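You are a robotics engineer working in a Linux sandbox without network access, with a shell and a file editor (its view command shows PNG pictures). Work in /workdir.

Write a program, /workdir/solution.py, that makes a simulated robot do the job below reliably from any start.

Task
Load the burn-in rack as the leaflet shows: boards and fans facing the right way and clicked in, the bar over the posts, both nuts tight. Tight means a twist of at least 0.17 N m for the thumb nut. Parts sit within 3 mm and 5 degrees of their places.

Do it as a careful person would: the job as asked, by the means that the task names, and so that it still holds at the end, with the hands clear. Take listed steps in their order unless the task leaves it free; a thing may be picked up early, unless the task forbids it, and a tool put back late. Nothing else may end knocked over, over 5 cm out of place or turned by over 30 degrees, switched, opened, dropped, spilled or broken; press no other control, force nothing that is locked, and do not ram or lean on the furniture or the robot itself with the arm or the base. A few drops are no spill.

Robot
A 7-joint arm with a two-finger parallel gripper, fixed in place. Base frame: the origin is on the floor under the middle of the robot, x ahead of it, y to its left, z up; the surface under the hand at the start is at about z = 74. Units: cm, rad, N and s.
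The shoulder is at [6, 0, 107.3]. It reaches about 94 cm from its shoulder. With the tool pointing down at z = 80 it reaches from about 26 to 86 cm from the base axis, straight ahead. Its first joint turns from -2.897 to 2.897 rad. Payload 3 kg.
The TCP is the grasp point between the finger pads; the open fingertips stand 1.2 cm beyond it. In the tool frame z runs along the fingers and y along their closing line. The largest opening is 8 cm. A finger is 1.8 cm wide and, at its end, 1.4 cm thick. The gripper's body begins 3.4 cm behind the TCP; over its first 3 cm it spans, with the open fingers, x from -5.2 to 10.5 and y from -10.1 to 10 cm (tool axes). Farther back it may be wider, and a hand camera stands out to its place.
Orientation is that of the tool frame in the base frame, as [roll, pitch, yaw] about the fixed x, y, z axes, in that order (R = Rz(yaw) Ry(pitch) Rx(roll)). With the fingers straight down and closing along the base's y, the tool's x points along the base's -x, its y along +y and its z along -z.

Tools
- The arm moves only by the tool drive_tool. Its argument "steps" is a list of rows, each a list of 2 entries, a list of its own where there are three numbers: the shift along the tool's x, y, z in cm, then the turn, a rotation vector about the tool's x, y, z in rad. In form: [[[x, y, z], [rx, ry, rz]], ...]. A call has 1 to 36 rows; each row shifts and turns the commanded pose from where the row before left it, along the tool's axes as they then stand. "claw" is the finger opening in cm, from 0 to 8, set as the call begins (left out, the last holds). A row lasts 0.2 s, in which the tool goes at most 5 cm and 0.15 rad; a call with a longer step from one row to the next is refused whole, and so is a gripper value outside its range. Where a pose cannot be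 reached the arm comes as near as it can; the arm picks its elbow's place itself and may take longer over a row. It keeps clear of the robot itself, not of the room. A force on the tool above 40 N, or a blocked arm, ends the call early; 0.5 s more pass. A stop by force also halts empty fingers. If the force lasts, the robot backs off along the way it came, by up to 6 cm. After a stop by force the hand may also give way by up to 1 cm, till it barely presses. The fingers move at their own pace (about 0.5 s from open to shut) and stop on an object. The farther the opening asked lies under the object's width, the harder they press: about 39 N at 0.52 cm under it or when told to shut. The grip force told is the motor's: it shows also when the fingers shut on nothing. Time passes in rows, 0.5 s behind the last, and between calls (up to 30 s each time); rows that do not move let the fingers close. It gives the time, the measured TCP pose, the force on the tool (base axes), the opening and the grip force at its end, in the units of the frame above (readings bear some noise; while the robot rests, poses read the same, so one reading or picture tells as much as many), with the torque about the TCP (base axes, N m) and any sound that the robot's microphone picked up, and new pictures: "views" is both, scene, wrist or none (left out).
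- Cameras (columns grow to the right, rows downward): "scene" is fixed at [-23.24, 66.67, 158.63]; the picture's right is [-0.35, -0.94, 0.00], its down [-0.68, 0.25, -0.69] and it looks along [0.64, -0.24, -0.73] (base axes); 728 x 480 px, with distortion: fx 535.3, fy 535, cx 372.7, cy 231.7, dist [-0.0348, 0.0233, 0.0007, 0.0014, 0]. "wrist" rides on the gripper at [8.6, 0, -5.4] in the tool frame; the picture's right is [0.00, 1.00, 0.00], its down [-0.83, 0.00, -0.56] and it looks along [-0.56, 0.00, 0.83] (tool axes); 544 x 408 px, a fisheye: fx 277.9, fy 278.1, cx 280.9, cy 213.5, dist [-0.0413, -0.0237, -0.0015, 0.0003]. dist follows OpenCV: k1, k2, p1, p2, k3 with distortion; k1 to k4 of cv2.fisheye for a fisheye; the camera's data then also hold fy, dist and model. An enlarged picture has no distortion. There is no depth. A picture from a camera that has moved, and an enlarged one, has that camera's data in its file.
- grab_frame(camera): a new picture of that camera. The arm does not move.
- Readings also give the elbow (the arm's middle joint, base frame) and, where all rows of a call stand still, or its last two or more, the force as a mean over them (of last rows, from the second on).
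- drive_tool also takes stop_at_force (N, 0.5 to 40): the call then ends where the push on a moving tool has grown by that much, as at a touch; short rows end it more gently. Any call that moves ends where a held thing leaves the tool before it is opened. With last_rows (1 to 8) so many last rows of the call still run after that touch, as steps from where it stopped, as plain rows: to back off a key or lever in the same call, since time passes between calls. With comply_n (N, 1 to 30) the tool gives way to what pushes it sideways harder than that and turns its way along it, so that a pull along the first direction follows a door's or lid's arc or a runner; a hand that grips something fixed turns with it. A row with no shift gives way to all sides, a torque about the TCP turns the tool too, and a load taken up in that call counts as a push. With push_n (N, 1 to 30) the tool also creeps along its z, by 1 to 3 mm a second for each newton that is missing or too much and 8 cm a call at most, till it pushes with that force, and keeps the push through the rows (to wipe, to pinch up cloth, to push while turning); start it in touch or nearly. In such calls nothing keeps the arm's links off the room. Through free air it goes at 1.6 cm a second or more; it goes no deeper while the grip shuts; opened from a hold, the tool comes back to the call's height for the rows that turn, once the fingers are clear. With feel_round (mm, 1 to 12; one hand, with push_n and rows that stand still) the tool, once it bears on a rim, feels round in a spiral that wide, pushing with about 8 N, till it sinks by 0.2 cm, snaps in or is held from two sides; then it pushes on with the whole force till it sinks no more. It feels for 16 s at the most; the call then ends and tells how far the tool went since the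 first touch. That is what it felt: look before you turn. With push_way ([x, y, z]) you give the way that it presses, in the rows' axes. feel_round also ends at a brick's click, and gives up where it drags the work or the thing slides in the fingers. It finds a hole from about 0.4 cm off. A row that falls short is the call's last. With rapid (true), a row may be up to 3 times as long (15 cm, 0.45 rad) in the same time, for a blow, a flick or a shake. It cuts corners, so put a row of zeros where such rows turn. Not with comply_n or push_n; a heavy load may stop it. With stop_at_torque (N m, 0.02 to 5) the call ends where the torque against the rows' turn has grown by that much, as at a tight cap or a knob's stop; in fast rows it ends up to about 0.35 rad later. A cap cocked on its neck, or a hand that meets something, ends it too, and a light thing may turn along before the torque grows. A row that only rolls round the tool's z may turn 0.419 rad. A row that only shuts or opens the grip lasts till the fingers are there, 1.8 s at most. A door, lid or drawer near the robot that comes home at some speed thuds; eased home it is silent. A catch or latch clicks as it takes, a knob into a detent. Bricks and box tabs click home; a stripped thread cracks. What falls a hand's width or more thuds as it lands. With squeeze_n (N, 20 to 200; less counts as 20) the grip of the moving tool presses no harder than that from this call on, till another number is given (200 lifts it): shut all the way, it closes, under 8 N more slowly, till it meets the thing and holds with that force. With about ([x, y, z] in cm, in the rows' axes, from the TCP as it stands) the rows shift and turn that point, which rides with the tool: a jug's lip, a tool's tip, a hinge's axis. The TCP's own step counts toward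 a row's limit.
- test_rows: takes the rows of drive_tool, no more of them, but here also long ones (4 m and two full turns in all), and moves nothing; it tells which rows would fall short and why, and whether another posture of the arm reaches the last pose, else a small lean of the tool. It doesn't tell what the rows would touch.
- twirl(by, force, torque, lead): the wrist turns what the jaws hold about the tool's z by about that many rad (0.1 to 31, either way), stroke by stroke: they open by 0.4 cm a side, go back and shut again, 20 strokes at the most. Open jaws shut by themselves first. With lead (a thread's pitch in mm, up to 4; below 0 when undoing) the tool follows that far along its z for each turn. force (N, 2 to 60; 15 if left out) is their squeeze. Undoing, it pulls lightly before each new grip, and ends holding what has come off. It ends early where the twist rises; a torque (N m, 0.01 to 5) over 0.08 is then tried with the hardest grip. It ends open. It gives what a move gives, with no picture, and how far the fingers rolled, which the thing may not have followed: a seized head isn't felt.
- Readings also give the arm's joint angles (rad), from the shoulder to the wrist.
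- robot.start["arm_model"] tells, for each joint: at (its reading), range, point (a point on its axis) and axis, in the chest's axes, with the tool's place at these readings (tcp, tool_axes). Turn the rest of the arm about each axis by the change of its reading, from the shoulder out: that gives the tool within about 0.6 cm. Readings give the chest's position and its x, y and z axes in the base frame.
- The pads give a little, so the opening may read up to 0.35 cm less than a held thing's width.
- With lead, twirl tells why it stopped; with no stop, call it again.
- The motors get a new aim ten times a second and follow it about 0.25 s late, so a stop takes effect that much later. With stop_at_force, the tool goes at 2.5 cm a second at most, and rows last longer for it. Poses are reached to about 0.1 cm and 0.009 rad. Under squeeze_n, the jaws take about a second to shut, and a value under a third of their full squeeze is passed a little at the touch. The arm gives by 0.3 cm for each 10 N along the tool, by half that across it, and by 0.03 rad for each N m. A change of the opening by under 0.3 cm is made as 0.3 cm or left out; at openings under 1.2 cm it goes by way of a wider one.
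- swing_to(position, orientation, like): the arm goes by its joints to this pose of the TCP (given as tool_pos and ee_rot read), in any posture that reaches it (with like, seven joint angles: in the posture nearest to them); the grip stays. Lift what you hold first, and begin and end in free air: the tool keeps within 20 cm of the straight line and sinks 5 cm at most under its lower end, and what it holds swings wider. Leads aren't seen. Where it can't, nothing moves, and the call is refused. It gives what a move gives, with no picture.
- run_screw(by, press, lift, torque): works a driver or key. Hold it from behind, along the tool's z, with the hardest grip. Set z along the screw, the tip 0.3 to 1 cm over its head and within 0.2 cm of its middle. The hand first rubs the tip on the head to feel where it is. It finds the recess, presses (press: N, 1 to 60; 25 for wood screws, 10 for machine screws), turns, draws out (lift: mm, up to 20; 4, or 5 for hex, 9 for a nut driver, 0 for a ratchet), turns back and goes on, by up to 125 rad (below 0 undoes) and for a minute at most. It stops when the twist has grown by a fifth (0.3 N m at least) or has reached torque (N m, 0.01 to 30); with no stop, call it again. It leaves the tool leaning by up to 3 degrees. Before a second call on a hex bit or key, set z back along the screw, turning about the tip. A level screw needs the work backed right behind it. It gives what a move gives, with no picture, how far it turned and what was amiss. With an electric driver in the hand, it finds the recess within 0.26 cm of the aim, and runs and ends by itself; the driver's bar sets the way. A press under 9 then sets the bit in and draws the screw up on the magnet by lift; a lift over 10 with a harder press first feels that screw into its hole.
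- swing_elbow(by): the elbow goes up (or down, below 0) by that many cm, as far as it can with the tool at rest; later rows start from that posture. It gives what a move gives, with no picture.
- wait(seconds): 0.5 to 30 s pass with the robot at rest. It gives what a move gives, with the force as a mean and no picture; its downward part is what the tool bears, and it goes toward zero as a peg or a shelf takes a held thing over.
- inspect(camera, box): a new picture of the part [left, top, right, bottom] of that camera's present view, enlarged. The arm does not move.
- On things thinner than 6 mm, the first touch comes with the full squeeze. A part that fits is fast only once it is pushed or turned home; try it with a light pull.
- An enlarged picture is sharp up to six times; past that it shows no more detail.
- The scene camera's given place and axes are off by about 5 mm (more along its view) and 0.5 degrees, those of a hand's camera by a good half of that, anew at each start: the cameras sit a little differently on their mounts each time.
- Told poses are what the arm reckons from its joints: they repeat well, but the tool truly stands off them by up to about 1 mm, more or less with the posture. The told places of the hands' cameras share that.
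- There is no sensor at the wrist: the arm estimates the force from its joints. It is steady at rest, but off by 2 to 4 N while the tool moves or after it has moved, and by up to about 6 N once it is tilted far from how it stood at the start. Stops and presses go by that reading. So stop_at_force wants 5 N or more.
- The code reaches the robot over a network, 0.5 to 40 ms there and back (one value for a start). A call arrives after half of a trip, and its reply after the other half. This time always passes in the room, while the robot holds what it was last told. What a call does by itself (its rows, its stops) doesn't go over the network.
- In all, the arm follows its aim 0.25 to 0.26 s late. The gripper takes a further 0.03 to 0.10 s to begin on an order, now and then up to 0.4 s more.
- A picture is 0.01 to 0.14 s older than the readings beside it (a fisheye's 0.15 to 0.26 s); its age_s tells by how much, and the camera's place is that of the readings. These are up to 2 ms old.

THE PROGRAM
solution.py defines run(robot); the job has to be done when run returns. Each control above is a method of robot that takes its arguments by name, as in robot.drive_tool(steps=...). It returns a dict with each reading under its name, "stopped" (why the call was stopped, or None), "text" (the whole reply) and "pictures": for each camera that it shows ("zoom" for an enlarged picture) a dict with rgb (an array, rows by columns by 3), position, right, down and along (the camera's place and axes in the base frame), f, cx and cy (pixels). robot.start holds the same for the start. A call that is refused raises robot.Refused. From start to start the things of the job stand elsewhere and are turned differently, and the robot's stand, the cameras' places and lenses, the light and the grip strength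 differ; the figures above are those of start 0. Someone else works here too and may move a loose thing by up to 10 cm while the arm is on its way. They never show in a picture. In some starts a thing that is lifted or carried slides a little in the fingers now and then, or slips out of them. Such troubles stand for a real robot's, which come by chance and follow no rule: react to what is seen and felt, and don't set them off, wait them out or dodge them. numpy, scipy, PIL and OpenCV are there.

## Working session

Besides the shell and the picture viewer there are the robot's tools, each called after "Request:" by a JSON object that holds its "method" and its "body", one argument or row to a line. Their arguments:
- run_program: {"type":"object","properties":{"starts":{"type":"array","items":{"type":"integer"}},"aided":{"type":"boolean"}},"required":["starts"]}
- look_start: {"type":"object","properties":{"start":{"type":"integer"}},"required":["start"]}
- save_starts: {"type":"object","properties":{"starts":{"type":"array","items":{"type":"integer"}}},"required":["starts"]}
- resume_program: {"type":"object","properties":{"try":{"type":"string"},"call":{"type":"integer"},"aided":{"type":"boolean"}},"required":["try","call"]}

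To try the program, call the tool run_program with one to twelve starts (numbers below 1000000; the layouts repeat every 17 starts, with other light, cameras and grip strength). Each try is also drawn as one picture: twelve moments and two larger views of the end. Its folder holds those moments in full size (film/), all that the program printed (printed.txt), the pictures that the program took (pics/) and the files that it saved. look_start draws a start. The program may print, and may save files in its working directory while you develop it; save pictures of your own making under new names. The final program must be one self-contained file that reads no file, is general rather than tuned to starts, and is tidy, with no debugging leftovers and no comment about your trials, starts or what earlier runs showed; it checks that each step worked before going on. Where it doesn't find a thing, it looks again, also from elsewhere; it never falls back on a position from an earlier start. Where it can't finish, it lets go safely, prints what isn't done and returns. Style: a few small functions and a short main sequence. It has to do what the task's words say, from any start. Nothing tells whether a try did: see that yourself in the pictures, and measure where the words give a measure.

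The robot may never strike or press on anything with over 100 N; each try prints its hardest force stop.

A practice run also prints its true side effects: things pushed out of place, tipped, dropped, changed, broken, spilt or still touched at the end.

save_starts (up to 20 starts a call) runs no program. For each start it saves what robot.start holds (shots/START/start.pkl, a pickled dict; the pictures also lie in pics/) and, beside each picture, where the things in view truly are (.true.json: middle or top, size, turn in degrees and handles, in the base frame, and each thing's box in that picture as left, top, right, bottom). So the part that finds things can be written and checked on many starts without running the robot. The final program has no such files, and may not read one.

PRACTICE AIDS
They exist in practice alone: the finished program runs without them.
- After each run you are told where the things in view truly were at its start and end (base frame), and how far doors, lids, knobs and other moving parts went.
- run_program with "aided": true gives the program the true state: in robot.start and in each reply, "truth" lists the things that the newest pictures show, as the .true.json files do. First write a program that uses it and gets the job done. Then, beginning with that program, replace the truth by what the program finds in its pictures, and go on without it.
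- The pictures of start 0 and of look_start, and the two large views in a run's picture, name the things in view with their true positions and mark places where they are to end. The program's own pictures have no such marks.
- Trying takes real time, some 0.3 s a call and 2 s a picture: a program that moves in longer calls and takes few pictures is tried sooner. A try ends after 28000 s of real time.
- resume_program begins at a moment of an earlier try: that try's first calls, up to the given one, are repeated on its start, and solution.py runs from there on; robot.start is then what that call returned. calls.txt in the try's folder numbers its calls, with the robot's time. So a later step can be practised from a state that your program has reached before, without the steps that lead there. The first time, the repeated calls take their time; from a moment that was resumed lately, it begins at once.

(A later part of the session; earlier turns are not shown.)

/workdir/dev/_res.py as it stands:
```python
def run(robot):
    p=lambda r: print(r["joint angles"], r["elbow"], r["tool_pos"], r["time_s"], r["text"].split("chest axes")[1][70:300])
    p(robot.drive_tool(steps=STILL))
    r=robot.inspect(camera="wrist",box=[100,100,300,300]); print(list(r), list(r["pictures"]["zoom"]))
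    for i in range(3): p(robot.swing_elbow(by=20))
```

```bash
cd /workdir && ls && cat build.sh && wc -l src/*.py && cat dev/hook.py && cat res.sh
```

```text
__pycache__
build.sh
dev
mont.py
pics
res.sh
runs
shots
show.py
solution.py
src
start0
v
#!/bin/bash
# usage: build.sh [extra files]
cd /workdir; cat src/[a-y]_*.py "$@" > solution.py; python -m pyflakes solution.py 2>/dev/null; python -m py_compile solution.py; wc -l solution.py
  164 src/a_geom.py
  139 src/b_shapes.py
  274 src/c_vision.py
  181 src/d_arm.py
  197 src/e_world.py
  281 src/f_cell.py
  181 src/g_grasp.py
  384 src/h_job.py
 1801 total


import pickle, time as _time
_T0 = _time.time(); _VIEWS = []; _STATE = {}
np.set_printoptions(precision=2, suppress=True, linewidth=200)
def _fmt(a):
    if isinstance(a, np.ndarray) and a.shape == (4, 4): return f"<{a[:3,3]} r{np.degrees(rotvec(a))}>"
    if isinstance(a, Thing): return f"{a.kind}<{a.middle} yaw {heading(a.T[:3,0]):.1f} tilt {tilt(a.T):.1f}>"
    if isinstance(a, (float, np.floating)): return f"{a:.2f}"
    if isinstance(a, list): return "[" + " ".join(map(_fmt, a)) + "]"
    return str(a)
def trace(*a):
    with open("log.txt", "a") as f: print(f"{_time.time()-_T0:.0f}s c{_STATE.get('n',0)} v{len(_VIEWS)}", *map(_fmt, a), file=f)
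def keep_view(view, arm):
    cell = _STATE.get("cell")
    d = dict(jpg=cv2.imencode(".jpg", view.rgb, [1, 96])[1], f=view.f, centre=view.centre, T=view.T, tool=arm.T, opening=arm.opening,
             things=[(t.kind, t.T) for t in cell.things] if cell else [], load=(cell.load.kind, cell.load.T) if cell and cell.load else None)
    _VIEWS.append(0); view.n = len(_VIEWS) - 1
    with open("views.pkl", "ab") as f: pickle.dump(d, f)
class _Spy:
    def __init__(s, r): s.r = r; s.start = r.start; s.Refused = r.Refused
    def __getattr__(s, n):
        def call(**k):
            _STATE["n"] = _STATE.get("n", 0) + 1
            o = getattr(s.r, n)(**k); s.last = o; _STATE["t"] = _time.time()
            if "truth" in o: _STATE["truth"] = o["truth"]
            extra = [l for l in o["text"].split("\n") if l.split(":")[0] not in ("time_s","tool_pos","ee_rot","force","moment","opening","gripper_force","joint angles","elbow","chest position","chest axes","mean force","joints allow a turn about the tool's z of")]
            if n not in ("inspect", "grab_frame") and (extra or o["stopped"]): trace("  *", n, {a: b for a, b in k.items() if a != "steps"}, o.get("time_s"), o.get("tool_pos"), o.get("force"), o.get("opening"), " | ".join(extra)[:700])
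            return o
        return call
def checkpoint(cell, step):
    i = [s is step for s in JOB].index(True); trace("=====", step.kind, i)
    st = {k: v for k, v in cell.arm.robot.start.items()}
    pickle.dump(dict(things=[(t.kind, t.T, t in cell.fixed) for t in cell.things], err=cell.arm.mount_error, gain=cell.arm.gain,
                     foot=cell.footprint, n=_STATE["n"], start=st), open(f"cp{i}.pkl", "wb"))
def restore(robot, run, i):
    d = pickle.load(open(f"/workdir/runs/{run}/cp{i}.pkl", "rb")); spy = _Spy(robot); now = robot.start
    spy.start = d.get("start") or pickle.load(open(f"/workdir/shots/{run.split('start')[1]}/start.pkl", "rb"))
    cell = _STATE["cell"] = Cell(spy); cell.arm.note(robot.drive_tool(steps=STILL)); _STATE["n"] = d["n"] + 1
    cell.things = [Thing(k, SHAPES[k], T) for k, T, _ in d["things"]]; cell.rack, cell.leaflet = cell.things[:2]
    cell.fixed = [t for t, (_, _, f) in zip(cell.things, d["things"]) if f]
    cell.arm.mount_error, cell.arm.gain, cell.footprint, cell.headroom = d["err"], d["gain"], d["foot"], 0.0
    if isinstance(cell.footprint, list): cell.footprint = ConvexHull(np.vstack([Thing(k, SHAPES[k], T).corners[:, :2] for k, T, _ in pickle.load(open(f"/workdir/runs/{run}/cp0.pkl", "rb"))["things"] if SHAPES[k].radius > 8])).equations
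    return cell
def watchdog():
    if _time.time() - _STATE.get("t", _time.time()) > 1500 or _time.time() - _T0 > 6500: raise RuntimeError("watchdog")
#!/bin/bash
# res.sh run first [last]: builds a solution that goes on from a checkpoint; prints the call to resume at
cat > /workdir/dev/_res.py <<EOT
def run(robot):
    cell = restore(robot, "$1", $2)
    try:
        for step in JOB[$2:${3:-15}]:
            checkpoint(cell, step); install(cell, step)
    except Exception:
        import traceback; trace(traceback.format_exc()); print("failed")
EOT
cd /workdir; ./build.sh dev/hook.py dev/_res.py; python -c "import pickle; print('call', pickle.load(open('runs/$1/cp$2.pkl','rb'))['n'])"
```

```bash
cd /workdir && cat src/a_geom.py src/b_shapes.py
```

```text
from collections import Counter, namedtuple
from contextlib import suppress
from functools import cached_property, lru_cache
from itertools import product

import cv2
import numpy as np
from scipy.optimize import least_squares
from scipy.spatial import ConvexHull
from scipy.spatial.transform import Rotation


# ------------------------------------------------------------------ poses (4 x 4 matrices, cm)

def pose(p=(0, 0, 0), turn=(0, 0, 0)):
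    T = np.eye(4)
    T[:3, :3] = Rotation.from_rotvec(turn).as_matrix()
    T[:3, 3] = p
    return T


def shift(x=0.0, y=0.0, z=0.0):
    return pose((x, y, z))


def rot(axis, degrees):
    return pose(turn=np.radians(degrees) * np.eye(3)["xyz".index(axis)])


def inv(T):
    out = np.eye(4)
    out[:3, :3] = T[:3, :3].T
    out[:3, 3] = -T[:3, :3].T @ T[:3, 3]
    return out


def apply(T, points):
    return np.asarray(points, float) @ T[:3, :3].T + T[:3, 3]


def rotvec(T):
    return Rotation.from_matrix(T[:3, :3]).as_rotvec()


def norm(v):
    return np.linalg.norm(v, axis=-1)


def heading(v):
    return np.degrees(np.arctan2(v[1], v[0]))


def tilt(T):
    return np.degrees(np.arccos(np.clip(T[2, 2], -1, 1)))


# ------------------------------------------------------------------ shapes made of convex solids

def prism(outline, z0, z1):
    return np.array([(x, y, z) for z in (z0, z1) for x, y in outline], float)


def box(x0, x1, y0, y1, z0, z1):
    return prism([(x0, y0), (x1, y0), (x1, y1), (x0, y1)], z0, z1)


def rod(x, y, radius, z0, z1, sides=20):
    a = np.arange(sides) * 2 * np.pi / sides
    return prism(np.c_[x + radius * np.cos(a), y + radius * np.sin(a)], z0, z1)


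def bevelled(x, y, z0, z1, bevel):
    return np.vstack([box(-x, x, bevel - y, y - bevel, z0 + bevel, z1 - bevel),
                      box(bevel - x, x - bevel, -y, y, z0 + bevel, z1 - bevel),
                      box(bevel - x, x - bevel, bevel - y, y - bevel, z0, z1)])


class Shape:
    """A union of convex solids, each given as (corner points, material)."""

    def __init__(self, solids, spacing=0.3):
        self.solids = solids
        self.corners = np.vstack([points for points, _ in solids])
        self.low, self.high = self.corners.min(0), self.corners.max(0)
        self.middle = (self.low + self.high) / 2
        self.radius = norm(self.corners - self.middle).max()
        planes, materials, edges, self.first, base = [], [], [], [], 0
        for points, material in solids:
            hull = ConvexHull(points)
            faces = hull.equations[np.unique(hull.equations.round(4) + 0.0, axis=0, return_index=True)[1]]
            self.first.append(len(planes))
            planes += list(faces)
            materials += [material] * len(faces)
            for i, corners in enumerate(hull.simplices):
                for k, j in enumerate(hull.neighbors[i]):
                    if j > i and hull.equations[i, :3] @ hull.equations[j, :3] < 0.9999:
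                        edges.append((*(np.delete(corners, k) + base), *hull.equations[i, :3], *hull.equations[j, :3]))
            base += len(points)
        self.planes, self.materials = np.float32(planes), np.array(materials)
        edges = np.array(edges)
        ends = edges[:, :2].astype(int)
        counts = np.ceil(norm(self.corners[ends[:, 1]] - self.corners[ends[:, 0]]) / spacing).astype(int)
        self.ends = np.repeat(ends, counts, 0)
        self.share = np.concatenate([(np.arange(n) + 0.5) / n for n in counts])[:, None]
        a, b = self.corners[self.ends[:, 0]], self.corners[self.ends[:, 1]]
        self.points, self.tangents = a + self.share * (b - a), (b - a) / norm(b - a)[:, None]
        self.sides = np.repeat(edges[:, 2:], counts, 0).reshape(-1, 2, 3)

    def cast(self, origin, rays):
        """For each ray: how far it runs to the shape (inf if it misses), and the face it meets."""
        slope = np.float32(rays) @ self.planes[:, :3].T
        with np.errstate(divide="ignore", invalid="ignore"):
            t = np.float32(-(self.planes[:, :3] @ origin + self.planes[:, 3])) / slope
        entering = np.where(slope < 0, t, -np.inf)
        enter = np.maximum.reduceat(entering, self.first, 1)
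        leave = np.minimum.reduceat(np.where(slope >= 0, t, np.inf), self.first, 1)
        depth = np.where((enter < leave) & (enter > 0), enter, np.inf).min(1)
        return depth, (entering == depth[:, None]).argmax(1)

    @cached_property
    def skin(self):
        """Points strewn over the surface, with their normals and materials."""
        rng, points, faces = np.random.default_rng(0), [], []
        for eye in self.middle + Rotation.random(100, rng).apply((0, 0, 20 * self.radius)):
            rays = self.middle + self.radius * rng.uniform(-1, 1, (60, 3)) - eye
            depth, face = self.cast(eye, rays)
            hit = np.isfinite(depth)
            points += list(eye + rays[hit] * depth[hit, None])
            faces += list(face[hit])
        some = rng.permutation(len(faces))[:160]
        return np.array(points)[some], self.planes[faces, :3][some], self.materials[faces][some]

    def distance(self, points):
        """A lower bound of each point's distance to the shape; below 0 inside it."""
        heights = np.float32(points) @ self.planes[:, :3].T + self.planes[:, 3]
        return np.maximum.reduceat(heights, self.first, 1).min(1)


class Thing:
    def __init__(self, kind, shape, T):
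        self.kind, self.shape, self.T = kind, shape, T

    @property
    def T(self):
        return self._T

    @T.setter
    def T(self, T):
        self._T, self.middle, self.corners = T, apply(T, self.shape.middle), apply(T, self.shape.corners)
        self.low, self.high = self.corners.min(0), self.corners.max(0)

    def at(self, T):
        return Thing(self.kind, self.shape, T)

    def gap(self, other):
        """About how far two things are apart (at most 2); below 0 where they overlap."""
        least = 2.0
        if np.maximum(self.low - other.high, other.low - self.high).max() < least:
            for a, b in ((self, other), (other, self)):
                points = apply(inv(b.T) @ a.T, a.shape.points)
                points = points[((points > b.shape.low - least) & (points < b.shape.high + least)).all(1)]
                if len(points):
                    least = min(least, b.shape.distance(points).min())
        return least


# ------------------------------------------------------------------ the parts

BENCH, WHITE, GREY, STEEL, BLACK, SLATE, BLUE, RED, GREEN, LIME, BRASS, YELLOW, BORE, OLIVE = range(14)
COLOURS = np.array([(168, 168, 168), (196, 194, 190), (184, 183, 182), (105, 112, 130), (52, 52, 55), (76, 76, 85),
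                    (62, 90, 142), (152, 62, 60), (78, 90, 56), (150, 158, 108), (172, 150, 92), (206, 194, 76),
                    (78, 76, 72), (125, 133, 80)])
GLOSS = np.array([0, 0, 0.1, 0.2, 0.12, 0.05, 0, 0, 0.25, 0, 0.2, 0, 0, 0.3], np.float32)

PLATE, POST_TOP, SLOT_FLOOR = 1.36, 10.25, 2.2
POSTS = [(-12.5, 2.1), (12.5, 2.1)]
FAN_POCKETS = [(-4.2, 6.8), (4.2, 6.8)]
SLOTS = [3.0 * (i - 2.5) for i in range(6)]


def keyed(a, b, cut):
    return np.array([(-a, -b), (a, -b), (a, b - cut), (a - cut, b), (-a, b)])


def fan_pocket(at, z0, z1, material):
    outer, inner = keyed(2.47, 1.27, 0.66) + at, keyed(2.29, 1.09, 0.54) + at
    return [(prism([outer[i - 1], outer[i], inner[i], inner[i - 1]], z0, z1), material) for i in range(5)]


def holder_solids():
    solids = [(bevelled(10, 6.5, 0, 0.8, 0.2), SLATE)]
    for side in (-1, 1):
        solids += [(rod(7.5 * side, -3.5, 0.27, 0.8, 2.3, 8), STEEL)] + fan_pocket((4.8 * side, 3.8), 0.8, 1.3, SLATE)
    return solids


def rack_solids():
    """x runs along the rack, y toward the fans; the origin is on the bench, amid the board slots."""
    solids = [(box(-14.8, 14.8, -4.83, 8.55, 0, 1.15), GREY), (box(-14.6, 14.6, -4.6, 8.38, PLATE - 0.02, PLATE), BLUE)]
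    for y in (-3.25, 3.25):
        for rim in ((-9.75, 9.75, y - 0.83, y - 0.69), (-9.75, 9.75, y + 0.69, y + 0.83),
                    (-9.75, -9.6, y - 0.83, y + 0.83), (9.6, 9.75, y - 0.83, y + 0.83)):
            solids.append((box(*rim, 2.06, 2.07), WHITE))
    for x, y in POSTS:
        solids += [(rod(x, y, 0.28, PLATE, POST_TOP - 0.12, 16), STEEL),
                   (rod(x, y, 0.2, POST_TOP - 0.01, POST_TOP, 12), WHITE)]
    for at in FAN_POCKETS:
        solids += fan_pocket(at, PLATE, 2.07, WHITE)
    for x in SLOTS:
        jaw = ((0.39, PLATE), (0.39, 2.46), (0.09, SLOT_FLOOR), (0.09, PLATE))
        solids += [(np.array([(x + s * a, y, z) for y in (-2.2, 2.2) for a, z in jaw]), BLACK) for s in (-1, 1)]
        solids.append((box(x - 0.09, x + 0.09, -2, 2, PLATE, SLOT_FLOOR), BRASS))
    return solids


def guide_solids():
    """The grooves face +y."""
    solids = [(box(-9.5, 9.5, -0.59, 0.15, 0, 4.2), RED)]
    for i in range(7):
        tooth = [(x, y, z) for y in (0.15, 0.59) for z, half in ((0, 0.11), (3.55, 0.11), (4.2, 0.41))
                 for x in (SLOTS[i - 1] + half if i else -9.5, SLOTS[i] - half if i < 6 else 9.5)]
        solids.append((np.array(tooth), RED))
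    return solids


def board_solids():
    """The components face +x; the tab with the connector is on the -y side. Of the capacitors there is one tip."""
    return [(box(-0.08, 0.08, -2.9, 2.9, 0, 5.99), GREEN), (box(-0.08, 0.08, -2.9, 1, 5.99, 9.19), GREEN),
            (box(-0.083, -0.08, -2.9, 2.9, 0, 6), OLIVE), (box(-0.083, -0.08, -2.9, 1, 6, 9.2), OLIVE),
            (box(-0.08, 0.08, 1, 2.9, 5.99, 6), LIME), (box(-0.08, 0.08, -2.9, 1, 9.19, 9.2), LIME),
            (box(0.08, 1.28, -2.7, 0.8, 7.2, 8.9), BLACK), (box(0.76, 0.77, -1.41, -1.4, 0.9, 0.91), STEEL)]


def fan_solids():
    """The arrow points to -y, where the hub's label is."""
    return [(box(-3, 3, -1.24, 1.24, 0.75, 6.72), BLACK), (prism(keyed(2.2, 1, 0.5), 0, 0.75), BLACK),
            (prism([(0, -1), (1.31, 0.81), (-1.31, 0.81)], 6.72, 6.75), YELLOW),
            (rod(0, 3.8, 1, -1.26, -1.24)[:, [0, 2, 1]], GREY)]


def bar_solids():
    solids = [(box(-13.75, 13.75, -0.8, 0.8, 0, 0.8), GREY), (bevelled(4, 0.6, 4, 5.6, 0.3), SLATE)]
    for x, _ in POSTS:
        solids += [(rod(x, 0, 0.38, -0.003, 0.803, 16), BORE), (rod(np.sign(x) * 3, 0, 0.39, 0.8, 4, 16), GREY)]
    return solids


def leaflet_solids():
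    """A leaning sheet with its darkest pictures."""
    lean = shift(y=-9.6, z=0.14) @ rot("x", 63)
    solids = [(box(-21, 21, 0, 29.7, -0.3, 0), WHITE), (box(7.7, 19.9, 1.9, 7.3, 0, 0.01), BLUE),
              (prism([(-18.6, 22.7), (-10.9, 18.9), (-7.9, 21), (-15.5, 24.9)], 0, 0.01), BLUE),
              (prism([(-3, 23), (1, 20.8), (2.3, 22.4), (-1.7, 24.5)], 0, 0.01), RED),
              (prism([(-4.9, 5), (2.7, 1.2), (5.4, 3.3), (3, 6), (-2.7, 8.2)], 0, 0.01), SLATE)]
    return [(apply(lean, points), material) for points, material in solids]


MAGAZINE_SLOTS = [shift(x=7.83 - 3.3 * i, z=0.8) @ rot("y", 4) for i in range(6)]


def magazine_solids(loaded):
    solids = [(bevelled(10.5, 4.5, 0, 0.8, 0.2), SLATE)]
    for slot in MAGAZINE_SLOTS:
        solids.append((box(-0.35, 0.35, -3.2, 3.2, 0.8, 1.4) + (slot[0, 3], 0, 0), BLACK))
        solids += [(apply(slot, points), material) for points, material in board_solids() if loaded]
    return solids


SHAPES = {
    "rack": Shape(rack_solids()),
    "leaflet": Shape(leaflet_solids(), 0.8),
    "holder": Shape(holder_solids()),
    "magazine": Shape(magazine_solids(False)),
    "full magazine": Shape(magazine_solids(True)),
    "guide": Shape(guide_solids(), 0.2),
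    "board": Shape(board_solids(), 0.15),
    "fan": Shape(fan_solids(), 0.15),
    "sleeve": Shape([(rod(0, 0, 0.7, 0, 6.9, 32), WHITE), (rod(0, 0, 0.35, -0.003, 6.903), BORE)], 0.15),
    "bar": Shape(bar_solids(), 0.2),
    "nut": Shape([(rod(0, 0, 1.21, 0.5, 1.5, 32), BRASS), (rod(0, 0, 0.7, 0, 0.5), BRASS),
                  (rod(0, 0, 0.31, -0.003, 1.503), BLACK)], 0.12),
}
WRIST = Shape([(bevelled(7, 7, -7, 7, 3.5), WHITE)], 1)


@lru_cache(None)
def hand_shape(opening):
    """The gripper in the tool frame: fingers, body, camera, the box behind it and the last link."""
    solids = []
    for side in (-1, 1):
        shank = np.vstack([box(-0.95, 0.95, 0.6, 1.6, -0.6, -0.5), box(-1.05, 1.05, 1.3, 2.65, -3.4, -2.2)])
        solids += [((points + (0, opening / 2, 0)) * (1, side, 1), BLACK)
                   for points in (box(-0.9, 0.9, 0, 1.4, -0.75, 1.2), shank)]
    solids += [(np.vstack([box(-2.1, 2.1, -10.1, 10.1, -3.5, -3.4), box(-3.2, 3.2, -10.5, 10.5, -12, -10)]), WHITE),
               (box(7.3, 11.4, -1.4, 1.4, -8.6, -4.4), BLACK), (box(3, 8, -0.7, 0.7, -11, -6.5), BLACK),
               (box(-5.3, -3, -1.6, 1.6, -10.6, -5.2), BLACK), (rod(0, 0, 6, -28, -12, 10), WHITE)]
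    return Shape(solids, 0.5)


@lru_cache(None)
def blind_shape(opening):
    """What the gripper hides from its own camera."""
    return Shape([solid for i, solid in enumerate(hand_shape(opening).solids) if i < 5], 5)
```

```bash
cd /workdir && cat src/c_vision.py src/d_arm.py
```

```text
# ------------------------------------------------------------------ fitting shapes to pictures

def tone(rgb):
    """Colours as two hue ratios and a brightness, so that light and shade count little."""
    r, g, b = np.moveaxis(np.log(np.asarray(rgb, np.float32) + 16), -1, 0)
    return np.stack([1.5 * (r - g), 1.5 * (g - b), (r + g + b) / 3], -1)


TONES = tone(COLOURS)
DISTINCT = ((norm(TONES[:, None] - TONES) / 0.8) ** 2).clip(0.1, 1)


def misfit(rgb):
    """How badly each colour suits each material, whose hue may be paler or stronger than usual."""
    tones = tone(rgb).reshape(-1, 1, 3)
    hue, usual = tones[..., :2], np.float32(TONES[:, :2])
    strength = ((hue * usual).sum(-1) / ((usual ** 2).sum(-1) + 1e-6)).clip(0.45, 1.9)[..., None]
    off_hue = ((hue - strength * usual) ** 2).sum(-1) / (0.1 + 0.08 * norm(usual)) ** 2
    return np.minimum((off_hue + ((tones[..., 2] - TONES[:, 2]) / (0.25 + GLOSS)) ** 2) / 2, 4.0)


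class View:
    """An undistorted picture, the pose of its camera, and the hand as far as it stands in the way."""

    def __init__(self, rgb, f, centre, T, blind=()):
        self.rgb, self.f, self.centre, self.T, self.blind = rgb, f, np.array(centre, float), T, list(blind)
        self.size = np.array(rgb.shape[1::-1])

    @cached_property
    def light(self):
        return cv2.GaussianBlur((np.float32(self.rgb) / 255) ** 2.2, (0, 0), 0.8)

    @cached_property
    def misfit(self):
        return misfit(self.rgb)

    @cached_property
    def small(self):
        return self.scaled(np.zeros(2), 260 / self.size[0], 260 * self.size // self.size[0])

    def scaled(self, corner, k, size):
        soft = cv2.GaussianBlur(self.rgb, (0, 0), max(0.4 / k, 0.3))
        rgb = cv2.warpAffine(soft, np.c_[k * np.eye(2), -k * corner], size)
        return View(rgb, k * self.f, k * (self.centre - corner), self.T, self.blind)

    def crop(self, point, radius, count):
        """A view of count by count pixels of what lies within the radius of the point."""
        half = self.f * radius / max((point - self.T[:3, 3]) @ self.T[:3, 2], radius)
        return self.scaled(self.project(point) - half, count / (2 * half), (count, count))

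    @property
    def grid(self):
        return np.mgrid[:self.size[1], :self.size[0]][::-1].reshape(2, -1).T

    def project(self, points):
        local = apply(inv(self.T), points)
        return self.centre + self.f * local[..., :2] / np.maximum(local[..., 2:], 0.5)

    def rays(self, pixels):
        flat = (np.asarray(pixels, float) - self.centre) / self.f
        rays = np.concatenate([flat, np.ones_like(flat[..., :1])], -1) @ self.T[:3, :3].T
        return rays / norm(rays)[..., None]

    def on_level(self, pixels, z):
        rays = self.rays(pixels)
        return self.T[:3, 3] + rays * ((z - self.T[2, 3]) / np.minimum(rays[..., 2:], -1e-3))

    def shows(self, pixels, margin=3):
        return ((pixels > margin) & (pixels < self.size - 1 - margin)).all(-1)

    def sample(self, pixels):
        pixels = np.float32(pixels)
        return cv2.remap(self.light, pixels[..., 0], pixels[..., 1], cv2.INTER_LINEAR, borderMode=cv2.BORDER_REPLICATE)

    def trace(self, pixels, things):
        """What each pixel would show: the thing's index (-1: none), its depth, face normal and material."""
        rays, eye = self.rays(pixels), self.T[:3, 3]
        index, depth = np.full(len(rays), -1), np.full(len(rays), np.inf)
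        normals, materials = np.zeros((len(rays), 3)), np.full(len(rays), BENCH)
        for i, thing in enumerate(things):
            near = np.flatnonzero(norm(np.cross(rays, thing.middle - eye)) < thing.shape.radius)
            if len(near):
                R = thing.T[:3, :3]
                found, face = thing.shape.cast(apply(inv(thing.T), eye), rays[near] @ R)
                nearer = found < depth[near]
                near, face = near[nearer], face[nearer]
                index[near], depth[near] = i, found[nearer]
                normals[near], materials[near] = thing.shape.planes[face, :3] @ R.T, thing.shape.materials[face]
        return index, depth, normals, materials


class Outline:
    """The edges of a thing that a view should show, and how strongly it shows edges across them."""

    def __init__(self, view, thing, others, reach, most=700):
        shape, eye = thing.shape, view.T[:3, 3]
        facing = np.einsum("nij,nj->ni", shape.sides, apply(inv(thing.T), eye) - shape.points) > 0
        sharp = np.einsum("ni,ni->n", shape.sides[:, 0], shape.sides[:, 1]) < 0.85
        points = apply(thing.T, shape.points)
        pixels = view.project(points)
        along = view.project(points + 0.1 * shape.tangents @ thing.T[:3, :3].T) - pixels
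        distance = norm(points - eye)
        keep = np.where(sharp, facing.any(1), facing[:, 0] != facing[:, 1]) & view.shows(pixels)
        keep = np.flatnonzero(keep & (norm(along) > 0.015 * view.f / distance) & ((points - eye) @ view.T[:3, 2] > 1))
        keep = keep[::len(keep) // (3 * most) + 1]
        along = along[keep] / norm(along[keep])[:, None]
        across, things = along[:, ::-1] * (1, -1), [thing] + list(others) + view.blind
        a, b = (view.trace(pixels[keep] + side * across, things) for side in (-0.8, 0.8))
        contrast, doubt = TONES[b[3]] - TONES[a[3]], 2 * (GLOSS[a[3]] + GLOSS[b[3]])
        contrast[:, 2] -= contrast[:, 2].clip(-doubt, doubt)
        with np.errstate(invalid="ignore"):
            step = ~(abs(a[1] - b[1]) < 0.5)
        visible = (np.minimum(a[1], b[1]) > distance[keep] - np.where(sharp[keep], 0.3, 0.8)) & ((a[0] == 0) | (b[0] == 0))
        visible &= step | (a[3] != b[3]) | (norm(a[2] - b[2]) > 0.55)
        visible &= np.maximum(a[0], b[0]) <= len(others)
        pick = np.flatnonzero(visible)
        pick = pick[np.linspace(0, len(pick) - 1, min(most, len(pick))).astype(int)]
        self.view, self.index = view, keep[pick]
        self.pixels, self.across, contrast = pixels[self.index], across[pick], contrast[pick]
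        self.signed = norm(contrast) > 0.45
        self.weight = np.where(self.signed, 1.0, 0.5)
        self.scale = view.f / norm(thing.middle - eye)
        self.half = int(np.ceil(reach * self.scale)) + 5
        if len(pick):
            offsets = np.arange(-self.half - 1, self.half + 2)[None, :, None]
            line = self.pixels[:, None] + offsets * self.across[:, None]
            light = sum(view.sample(line + k * along[pick, None]) for k in (-2.4, -1.2, 0, 1.2, 2.4)) / 5
            tones = tone(255 * light ** (1 / 2.2))
            self.slope, change = light[:, 2:] - light[:, :-2], tones[:, 2:] - tones[:, :-2]
            expected = np.einsum("nkc,nc->nk", change, contrast / (norm(contrast)[:, None] + 1e-6))
            glare = np.maximum(light[:, 2:], light[:, :-2]).min(2) > 0.62
            self.response = np.where(self.signed[:, None] & ~glare, np.maximum(expected, 0), norm(change))

    def jacobian(self, thing, frame):
        """Pixels across each edge for a unit shift along, or turn about, each axis of the frame."""
        points, axes = apply(thing.T, thing.shape.points[self.index]), frame[:3, :3].T
        moves = [np.broadcast_to(axis, points.shape) for axis in axes]
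        moves += [np.cross(axis, points - frame[:3, 3]) for axis in axes]
        here = self.view.project(points)
        return np.stack([((self.view.project(points + 1e-4 * m) - here) * self.across).sum(1) for m in moves], 1) / 1e-4

    def peaks(self, width):
        """Each edge's offset to the best match near it, in pixels, and how clear that match is (0 to 1)."""
        r, rows = self.response[:, 3:-3], np.arange(len(self.response))
        top = (r >= self.response[:, 2:-4]) & (r > self.response[:, 4:-2]) & (r > 0.025)
        clear = top * r / (r + 0.08)
        k = (clear * np.exp(-0.5 * (np.arange(3 - self.half, self.half - 2) / width) ** 2)).argmax(1)
        near = np.einsum("nkc,nc->nk", self.slope[rows[:, None], k[:, None] + np.arange(7)], self.slope[rows, k + 3])
        j = near[:, 1:6].argmax(1)
        before, at, after = near[rows, j], near[rows, j + 1], near[rows, j + 2]
        fine = 0.5 * (before - after) / np.minimum(before - 2 * at + after, -1e-12)
        return k + j + 1 - self.half + fine.clip(-0.5, 0.5), clear[rows, k]


def moved(T, frame, step):
    return frame @ pose(step[:3], step[3:]) @ inv(frame) @ T


def search_step(outlines, jacobians, spread, rng):
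    """The move within about two spreads that lays most edges on edges of the pictures."""
    J, weight = np.vstack(jacobians), np.concatenate([o.weight for o in outlines])
    half = max(o.half for o in outlines)
    clear = np.vstack([np.pad(o.response / (o.response + 0.12), ((0, 0), (half - o.half + 1,) * 2)) for o in outlines])
    rows = np.unique(np.linspace(0, len(J) - 1, 260).astype(int))
    J, weight, clear = np.float32(J[rows]), weight[rows], np.float32(clear[rows])
    best = np.zeros((1, 6))
    for width in (1, 0.4, 0.16, 0.06):
        blur = max(0.7, 0.25 * width * np.median(norm(J * spread)))
        soft = cv2.GaussianBlur(cv2.dilate(clear, np.ones((1, int(blur) * 2 + 1))), (0, 1), blur)
        steps = np.vstack([best, best[rng.integers(len(best), size=1200)] + rng.normal(size=(1200, 6)) * spread * width])
        columns = np.rint(np.float32(steps) @ J.T + half + 1).astype(int).clip(0, 2 * half + 2)
        merit = soft[np.arange(len(J)), columns] @ weight / weight.sum() - 0.002 * ((steps / spread) ** 2).sum(1)
        best = steps[np.argsort(-merit)[:12]]
    return best[0]


def fit(thing, views, others, spread, axes=None, pivot=None, search=True):
    """Move the thing onto its edges in the views; returns the share of its edges that then match.

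    spread: how far it may be off along (cm) and about (degrees) the axes, which pass through the pivot.
    """
    spread = np.r_[spread[:3], np.radians(spread[3:])]
    frame = np.eye(4) if axes is None else axes.copy()
    frame[:3, 3] = thing.middle if pivot is None else pivot
    reach = 2 * (spread[:3].max() + 0.7 * thing.shape.radius * spread[3:].max())
    rng, total, share = np.random.default_rng(0), np.zeros(6), 0.0
    for stage in ([1.0, 0.3] if search else []) + [-3.0, -2.0, -1.5]:
        outlines = [Outline(v, thing, others, reach * stage if stage > 0 else 0.2) for v in views]
        outlines = [o for o in outlines if len(o.index) > 3]
        if sum(len(o.index) for o in outlines) < 15:
            return 0.0
        jacobians = [o.jacobian(thing, frame) for o in outlines]
        if stage > 0:
            step = search_step(outlines, jacobians, spread * stage, rng)
        else:
            offset, clear = np.hstack([o.peaks(-stage) for o in outlines])
            J, weight = np.vstack(jacobians), np.concatenate([o.weight for o in outlines])
            step = np.zeros(6)
            for _ in range(5):
                w = 0.5 * weight * clear / (1 + ((offset - J @ step) / (-0.4 * stage)) ** 2) ** 2
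                step = np.linalg.solve(J.T @ (w[:, None] * J) + np.diag(spread ** -2.0),
                                       J.T @ (w * offset) - total / spread ** 2)
            share = weight @ ((abs(offset - J @ step) < 1.3) & (clear > 0.3)) / weight.sum()
        thing.T, total = moved(thing.T, frame, step), total + step
    return share


# ------------------------------------------------------------------ finding things by their colours

class Evidence:
    """How much better each material explains each pixel of a view than what is known to be there."""

    def __init__(self, view, known):
        self.view, costs = view, view.misfit
        index, self.depth, _, self.material = view.trace(view.grid, list(known) + view.blind)
        self.seen = (index < len(known)) & view.rgb.reshape(-1, 3).any(1)
        expected = np.minimum(costs[np.arange(len(costs)), self.material], 3.0)
        self.gain = np.float32(((expected[:, None] - costs) / 2).clip(-1, 1) - 0.05) * self.seen[:, None]

    def at(self, points, material):
        """For a grid of points: the material's gain there, and whether the view shows them."""
        pixels = np.float32(self.view.project(points))
        layers = np.float32(np.c_[self.gain[:, material].clip(0), self.seen, self.depth.clip(0, 999)])
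        found = cv2.remap(layers.reshape(*self.view.size[::-1], 3), pixels[..., 0], pixels[..., 1], cv2.INTER_NEAREST)
        return found[..., :2] * (found[..., 2:] > norm(points - self.view.T[:3, 3])[..., None] - 1.5)

    def of(self, thing):
        """The gain of the pixels that the thing would cover, less that of a margin round it, and their number."""
        index, depth, _, material = self.view.trace(self.view.grid, [thing])
        covered = (index == 0) & self.seen & (depth < self.depth + 0.3)
        outline = np.uint8(index == 0).reshape(self.view.size[::-1])
        margin = (cv2.dilate(outline, np.ones((9, 9))) > cv2.dilate(outline, np.ones((3, 3)))).ravel() & self.seen
        mine = material[covered]
        spill = self.gain[margin].clip(0).sum(0) / (margin.sum() + 1)
        weight = DISTINCT[mine, self.material[covered]]
        return weight @ (self.gain[covered, mine] - spill[mine]), weight.sum()

    def support(self, points, normals, materials):
        """The mean gain of each row of surface points, as far as they face the camera and are not hidden."""
        view, rays = self.view, points - self.view.T[:3, 3]
        pixels, distance = np.rint(view.project(points)).astype(int), norm(rays)
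        index = view.shows(pixels, 0) * (pixels @ (1, view.size[0]))
        facing = (-(rays * normals).sum(-1) / distance).clip(0)
        return (facing * (index > 0) * (distance < self.depth[index] + 0.3) * self.gain[index, materials]).mean(-1)

    def best_place(self, thing):
        """The short level shift of the thing that gains most, as (gain in square cm, shifted thing)."""
        view, middle = self.view, thing.middle
        pixels = view.project(thing.corners)
        low, high = np.floor(pixels.min(0)).astype(int) - 3, np.ceil(pixels.max(0)).astype(int) + 3
        patch = np.mgrid[low[1]:high[1] + 1, low[0]:high[0] + 1][::-1]
        index, _, _, material = view.trace(patch.reshape(2, -1).T, [thing])
        material = np.where(index == 0, material, -1).reshape(patch.shape[1:])
        anchor, total = (low + high) // 2, np.zeros(view.size[::-1], np.float32)
        for m in np.unique(material)[1:]:
            gain, mask = self.gain[:, m].reshape(total.shape), np.float32(material == m)
            margin = cv2.dilate(mask, np.ones((7, 7))) * (material < 0)
            for layer, weights in ((gain, mask), (gain.clip(0), -margin * mask.sum() / (margin.sum() + 1))):
                total += cv2.filter2D(layer, -1, weights, anchor=(anchor - low).tolist(), borderType=cv2.BORDER_CONSTANT)
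        pixel = norm(middle - view.T[:3, 3]) / view.f
        near = norm(view.grid - anchor) * pixel < 2 + 0.35 * thing.shape.radius
        _, gain, _, best = cv2.minMaxLoc(total, np.uint8(near).reshape(total.shape))
        step = view.on_level(view.project(middle) + best - anchor, middle[2]) - middle
        return gain * pixel ** 2, thing.at(pose(step) @ thing.T)


def likeness(thing, views, known):
    """How well the thing's colours show where it should stand: 1 at best, below 0 if it isn't there."""
    sums = [Evidence(view.crop(thing.middle, 1.2 * thing.shape.radius, 56), known).of(thing) for view in views
            if view.shows(view.project(thing.middle))]
    gain, count = np.sum(sums + [(0, 5)], 0)
    return gain / count


# ------------------------------------------------------------------ the arm and its cameras

BENCH_Z = 74.0
DOWN = rot("y", 180)
STILL = [[[0, 0, 0], [0, 0, 0]]]
SHARPEST = 40  # Pixels to the cm, beyond which the shapes are not exact enough.


class Trouble(Exception):
    """A step did not work."""


def line(A, B, stride):
    """Poses from A straight to B, at most a stride apart."""
    step = inv(A) @ B
    count = int(max(norm(step[:3, 3]) / stride, norm(rotvec(step)) / min(0.1, 0.1 * stride))) + 1
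    return [A @ pose(step[:3, 3] * k, rotvec(step) * k) for k in np.arange(1, count + 1) / count]


def along(poses, stride):
    return [T for A, B in zip(poses, poses[1:]) for T in line(A, B, stride)]


def camera_pose(picture):
    T = pose(picture["position"])
    T[:3, :3] = Rotation.from_matrix(np.c_[picture["right"], picture["down"], picture["along"]]).as_matrix()
    return T


def balanced(rgb, gain):
    return np.uint8((rgb * gain).clip(1, 255))


def white_balance(rgb):
    """The gain that gives the bench, the commonest light grey in a picture, its usual colour."""
    colours = rgb.reshape(-1, 3)[::7]
    tones = tone(colours)
    grey = (abs(tones[:, :2]) < 0.25).all(1) & (tones[:, 2] > np.percentile(tones[:, 2], 90) - 0.6)
    return COLOURS[BENCH] / np.median(colours[grey], 0)


class Arm:
    def __init__(self, robot):
        self.robot, self.model = robot, {key: np.array(value) for key, value in robot.start["arm_model"].items()}
        self.chest = np.array(robot.start["chest position"])
        self.shoulder = self.chest + self.model["point"][0]
        self.clicks = 0
        self.note(robot.start)
        self.lens = robot.start["pictures"]["wrist"]
        self.mount, self.mount_error, self.gain = inv(self.T) @ camera_pose(self.lens), np.eye(4), None

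    def note(self, reply):
        self.T = pose(reply["tool_pos"], Rotation.from_euler("xyz", reply["ee_rot"]).as_rotvec())
        self.opening, self.force, self.twist = reply["opening"], np.array(reply["force"]), reply["moment"][2]
        self.stopped, self.joints = reply["stopped"], reply["joint angles"]
        self.clicks += "snap" in str(reply.get("heard"))
        if abs(self.joints[2]) > 0.7: trace("joints", self.joints, self.T[:3, 3])  #D
        return reply

    def polar(self, T):
        """A pose as bearing, radius and height about the shoulder, the tool's lean (two numbers) and its spin."""
        offset = T[:3, 3] - self.shoulder
        local = rot("z", -heading(offset)) @ T @ DOWN
        axis = np.cross((0, 0, 1), local[:3, 2])
        lean = axis / max(norm(axis), 1e-9) * np.radians(tilt(local))
        spin = (heading((pose(turn=-lean) @ local)[:3, 0]) + 135) % 360 - 135
        return np.array([heading(offset), norm(offset[:2]), offset[2], *lean[:2], spin])

    def from_polar(self, values):
        bearing, radius, height, lean_x, lean_y, spin = values
        return (pose(self.shoulder) @ rot("z", bearing) @ pose((radius, 0, height), (lean_x, lean_y, 0))
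                @ rot("z", spin) @ DOWN)

    def arc(self, A, B, stride, least=1):
        """Poses from A round the robot to B, the way that the last joint can go."""
        a, b = self.polar(A), self.polar(B)
        travel = norm(np.r_[np.radians(b[0] - a[0]) * max(a[1], b[1]), (b - a)[1:3]])
        turn = np.radians(abs(b[0] - a[0] + b[5] - a[5])) + norm((b - a)[3:5])
        count = int(1.5 * max(travel / stride, turn / 0.1)) + least
        return [self.from_polar(a + (b - a) * k * k * (3 - 2 * k)) for k in np.arange(1, count + 1) / count]

    def kinematics(self, joints):
        """For rows of joint angles: the tool's axes and place, and each joint's axis and place."""
        model, R, p = self.model, np.eye(3), np.zeros((len(joints), 3))
        axes, points = np.zeros((2, len(joints), 7, 3))
        for i in range(7):
            axes[:, i], points[:, i] = R @ model["axis"][i], R @ model["point"][i] + p
            turn = Rotation.from_rotvec(axes[:, i] * (joints[:, i, None] - model["at"][i])).as_matrix()
            R, p = turn @ R, np.einsum("nij,nj->ni", turn, p - points[:, i]) + points[:, i]
        return R @ model["tool_axes"].T, R @ model["tcp"] + p + self.chest, axes, points + self.chest

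    def reaches(self, poses, reserve=0.15):
        """Which poses the arm reaches, elbow up and this far off its limits, and where its wrist then is."""
        poses, low, high = np.array(poses), *(self.model["range"].T + [[0.03], [-0.03]])
        low[[2, 3, 4, 5]], high[[2, 4]] = (-0.65, 0.57, -1.75, -0.5), (0.65, 1.75)
        low, high = low + reserve, high - reserve
        joints = np.array([(np.radians(v[0]), 0.3, 0, 1.7, 0, 1.1, -np.radians(v[5])) for v in map(self.polar, poses)])
        for _ in range(25):
            R, p, axes, points = self.kinematics(joints)
            error = np.c_[(poses[:, :3, 3] - p) / 30, Rotation.from_matrix(poses[:, :3, :3] @ R.swapaxes(1, 2)).as_rotvec()]
            J = np.concatenate([np.cross(axes, p[:, None] - points) / 30, axes], 2) * np.array([1, 1, 0.3, 1, 1, 1, 1])[:, None]
            step = (J @ np.linalg.solve(J.swapaxes(1, 2) @ J + 0.002 * np.eye(6), error[..., None]))[..., 0]
            joints = (joints + step.clip(-0.4, 0.4) * (1, 1, 0.3, 1, 1, 1, 1)).clip(low, high)
        return norm(error) < 0.004, points[:, 5]

    def follow(self, poses, rest=2, **options):
        """Drives through the poses, one a row; says whether it went all the way."""
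        poses = along([self.T] + poses, 4.5)
        steps = [inv(A) @ B for A, B in zip([self.T] + poses, poses)]
        rows = [[step[:3, 3].tolist(), rotvec(step).tolist()] for step in steps] + STILL * rest
        for i in range(0, len(rows), 36):
            self.note(self.robot.drive_tool(steps=rows[i:i + 36], **options))
            if "left the tool" in str(self.stopped):
                raise Trouble("a part has slipped out of the fingers")
            if self.stopped:
                return False
        return True

    def go(self, poses):
        """Drives through the poses in free air, then brings the elbow back to the top."""
        if not self.follow(poses, 3):
            raise Trouble(self.stopped)
        if 0.3 < abs(self.joints[2]) < 1.5:
            self.note(self.robot.swing_elbow(by=20))

    def unwind(self):
        """Swings into the usual posture at the present pose."""
        bearing, *_, spin = np.radians(self.polar(self.T))
        self.note(self.robot.swing_to(position=self.T[:3, 3].tolist(), like=[bearing, -0.2, 0, 2.2, 0, 1, -spin],
                                      orientation=Rotation.from_matrix(self.T[:3, :3]).as_euler("xyz").tolist()))

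    def come_to_rest(self):
        for _ in range(8):
            before = self.T
            self.follow([], 1)
            if norm((self.T - before)[:3, 3]) < 0.025:
                break

    def settle(self, T, within=0.025):
        for _ in range(5):
            error = inv(self.T) @ T
            if norm(error[:3, 3]) + 8 * norm(rotvec(error)) < 2 * within:
                break
            self.follow(line(self.T, T, 0.5))

    def grip(self, opening, **options):
        self.follow([], 4, claw=float(opening), **options)

    def push(self, force, **options):
        """Presses straight down with this force."""
        self.follow([], 8, push_n=force, push_way=(-self.T[2, :3]).tolist(), **options)

    def look(self, point, radius):
        """An enlarged picture, by the hand's camera, of what lies within the radius of the point."""
        self.come_to_rest()
        local = apply(inv(self.T @ self.mount), point)
        off_axis = np.arctan2(norm(local[:2]), local[2])
        middle = (self.lens["cx"], self.lens["cy"]) + self.lens["f"] * off_axis * local[:2] / (norm(local[:2]) + 1e-9)
        size = np.array(self.lens["rgb"].shape[1::-1]) - 1
        half = np.clip(self.lens["f"] * np.arctan(1.41 * radius / norm(local)) / 1.43, 35, 200)
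        middle = middle.clip(half, size - half)
        picture = self.robot.inspect(camera="wrist", box=[*(middle - half), *(middle + half)])["pictures"]["zoom"]
        if self.gain is None:
            self.gain = white_balance(picture["rgb"])
        hand = Thing("hand", blind_shape(round(self.opening, 1)), self.T)
        view = View(balanced(picture["rgb"], self.gain), picture["f"], (picture["cx"], picture["cy"]),
                    camera_pose(picture) @ self.mount_error, [hand])
        scale = min(1.0, SHARPEST * norm(local) / view.f)
        view = view.scaled(np.zeros(2), scale, np.int32(scale * view.size)) if scale < 0.9 else view
        keep_view(view, self)  #D
        return view

    def look_from_outside(self):
        picture = self.robot.grab_frame(camera="scene")["pictures"]["scene"]
        f, centre = picture["f"], (picture["cx"], picture["cy"])
        lens = np.array([[f, 0, centre[0]], [0, picture.get("fy", f), centre[1]], [0, 0, 1]])
        plain = np.array([[f, 0, centre[0]], [0, f, centre[1]], [0, 0, 1]])
        rgb = cv2.undistort(picture["rgb"], lens, np.array(picture.get("dist", np.zeros(5))), None, plain)
        return View(balanced(rgb, white_balance(rgb)), f, centre, camera_pose(picture))
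```

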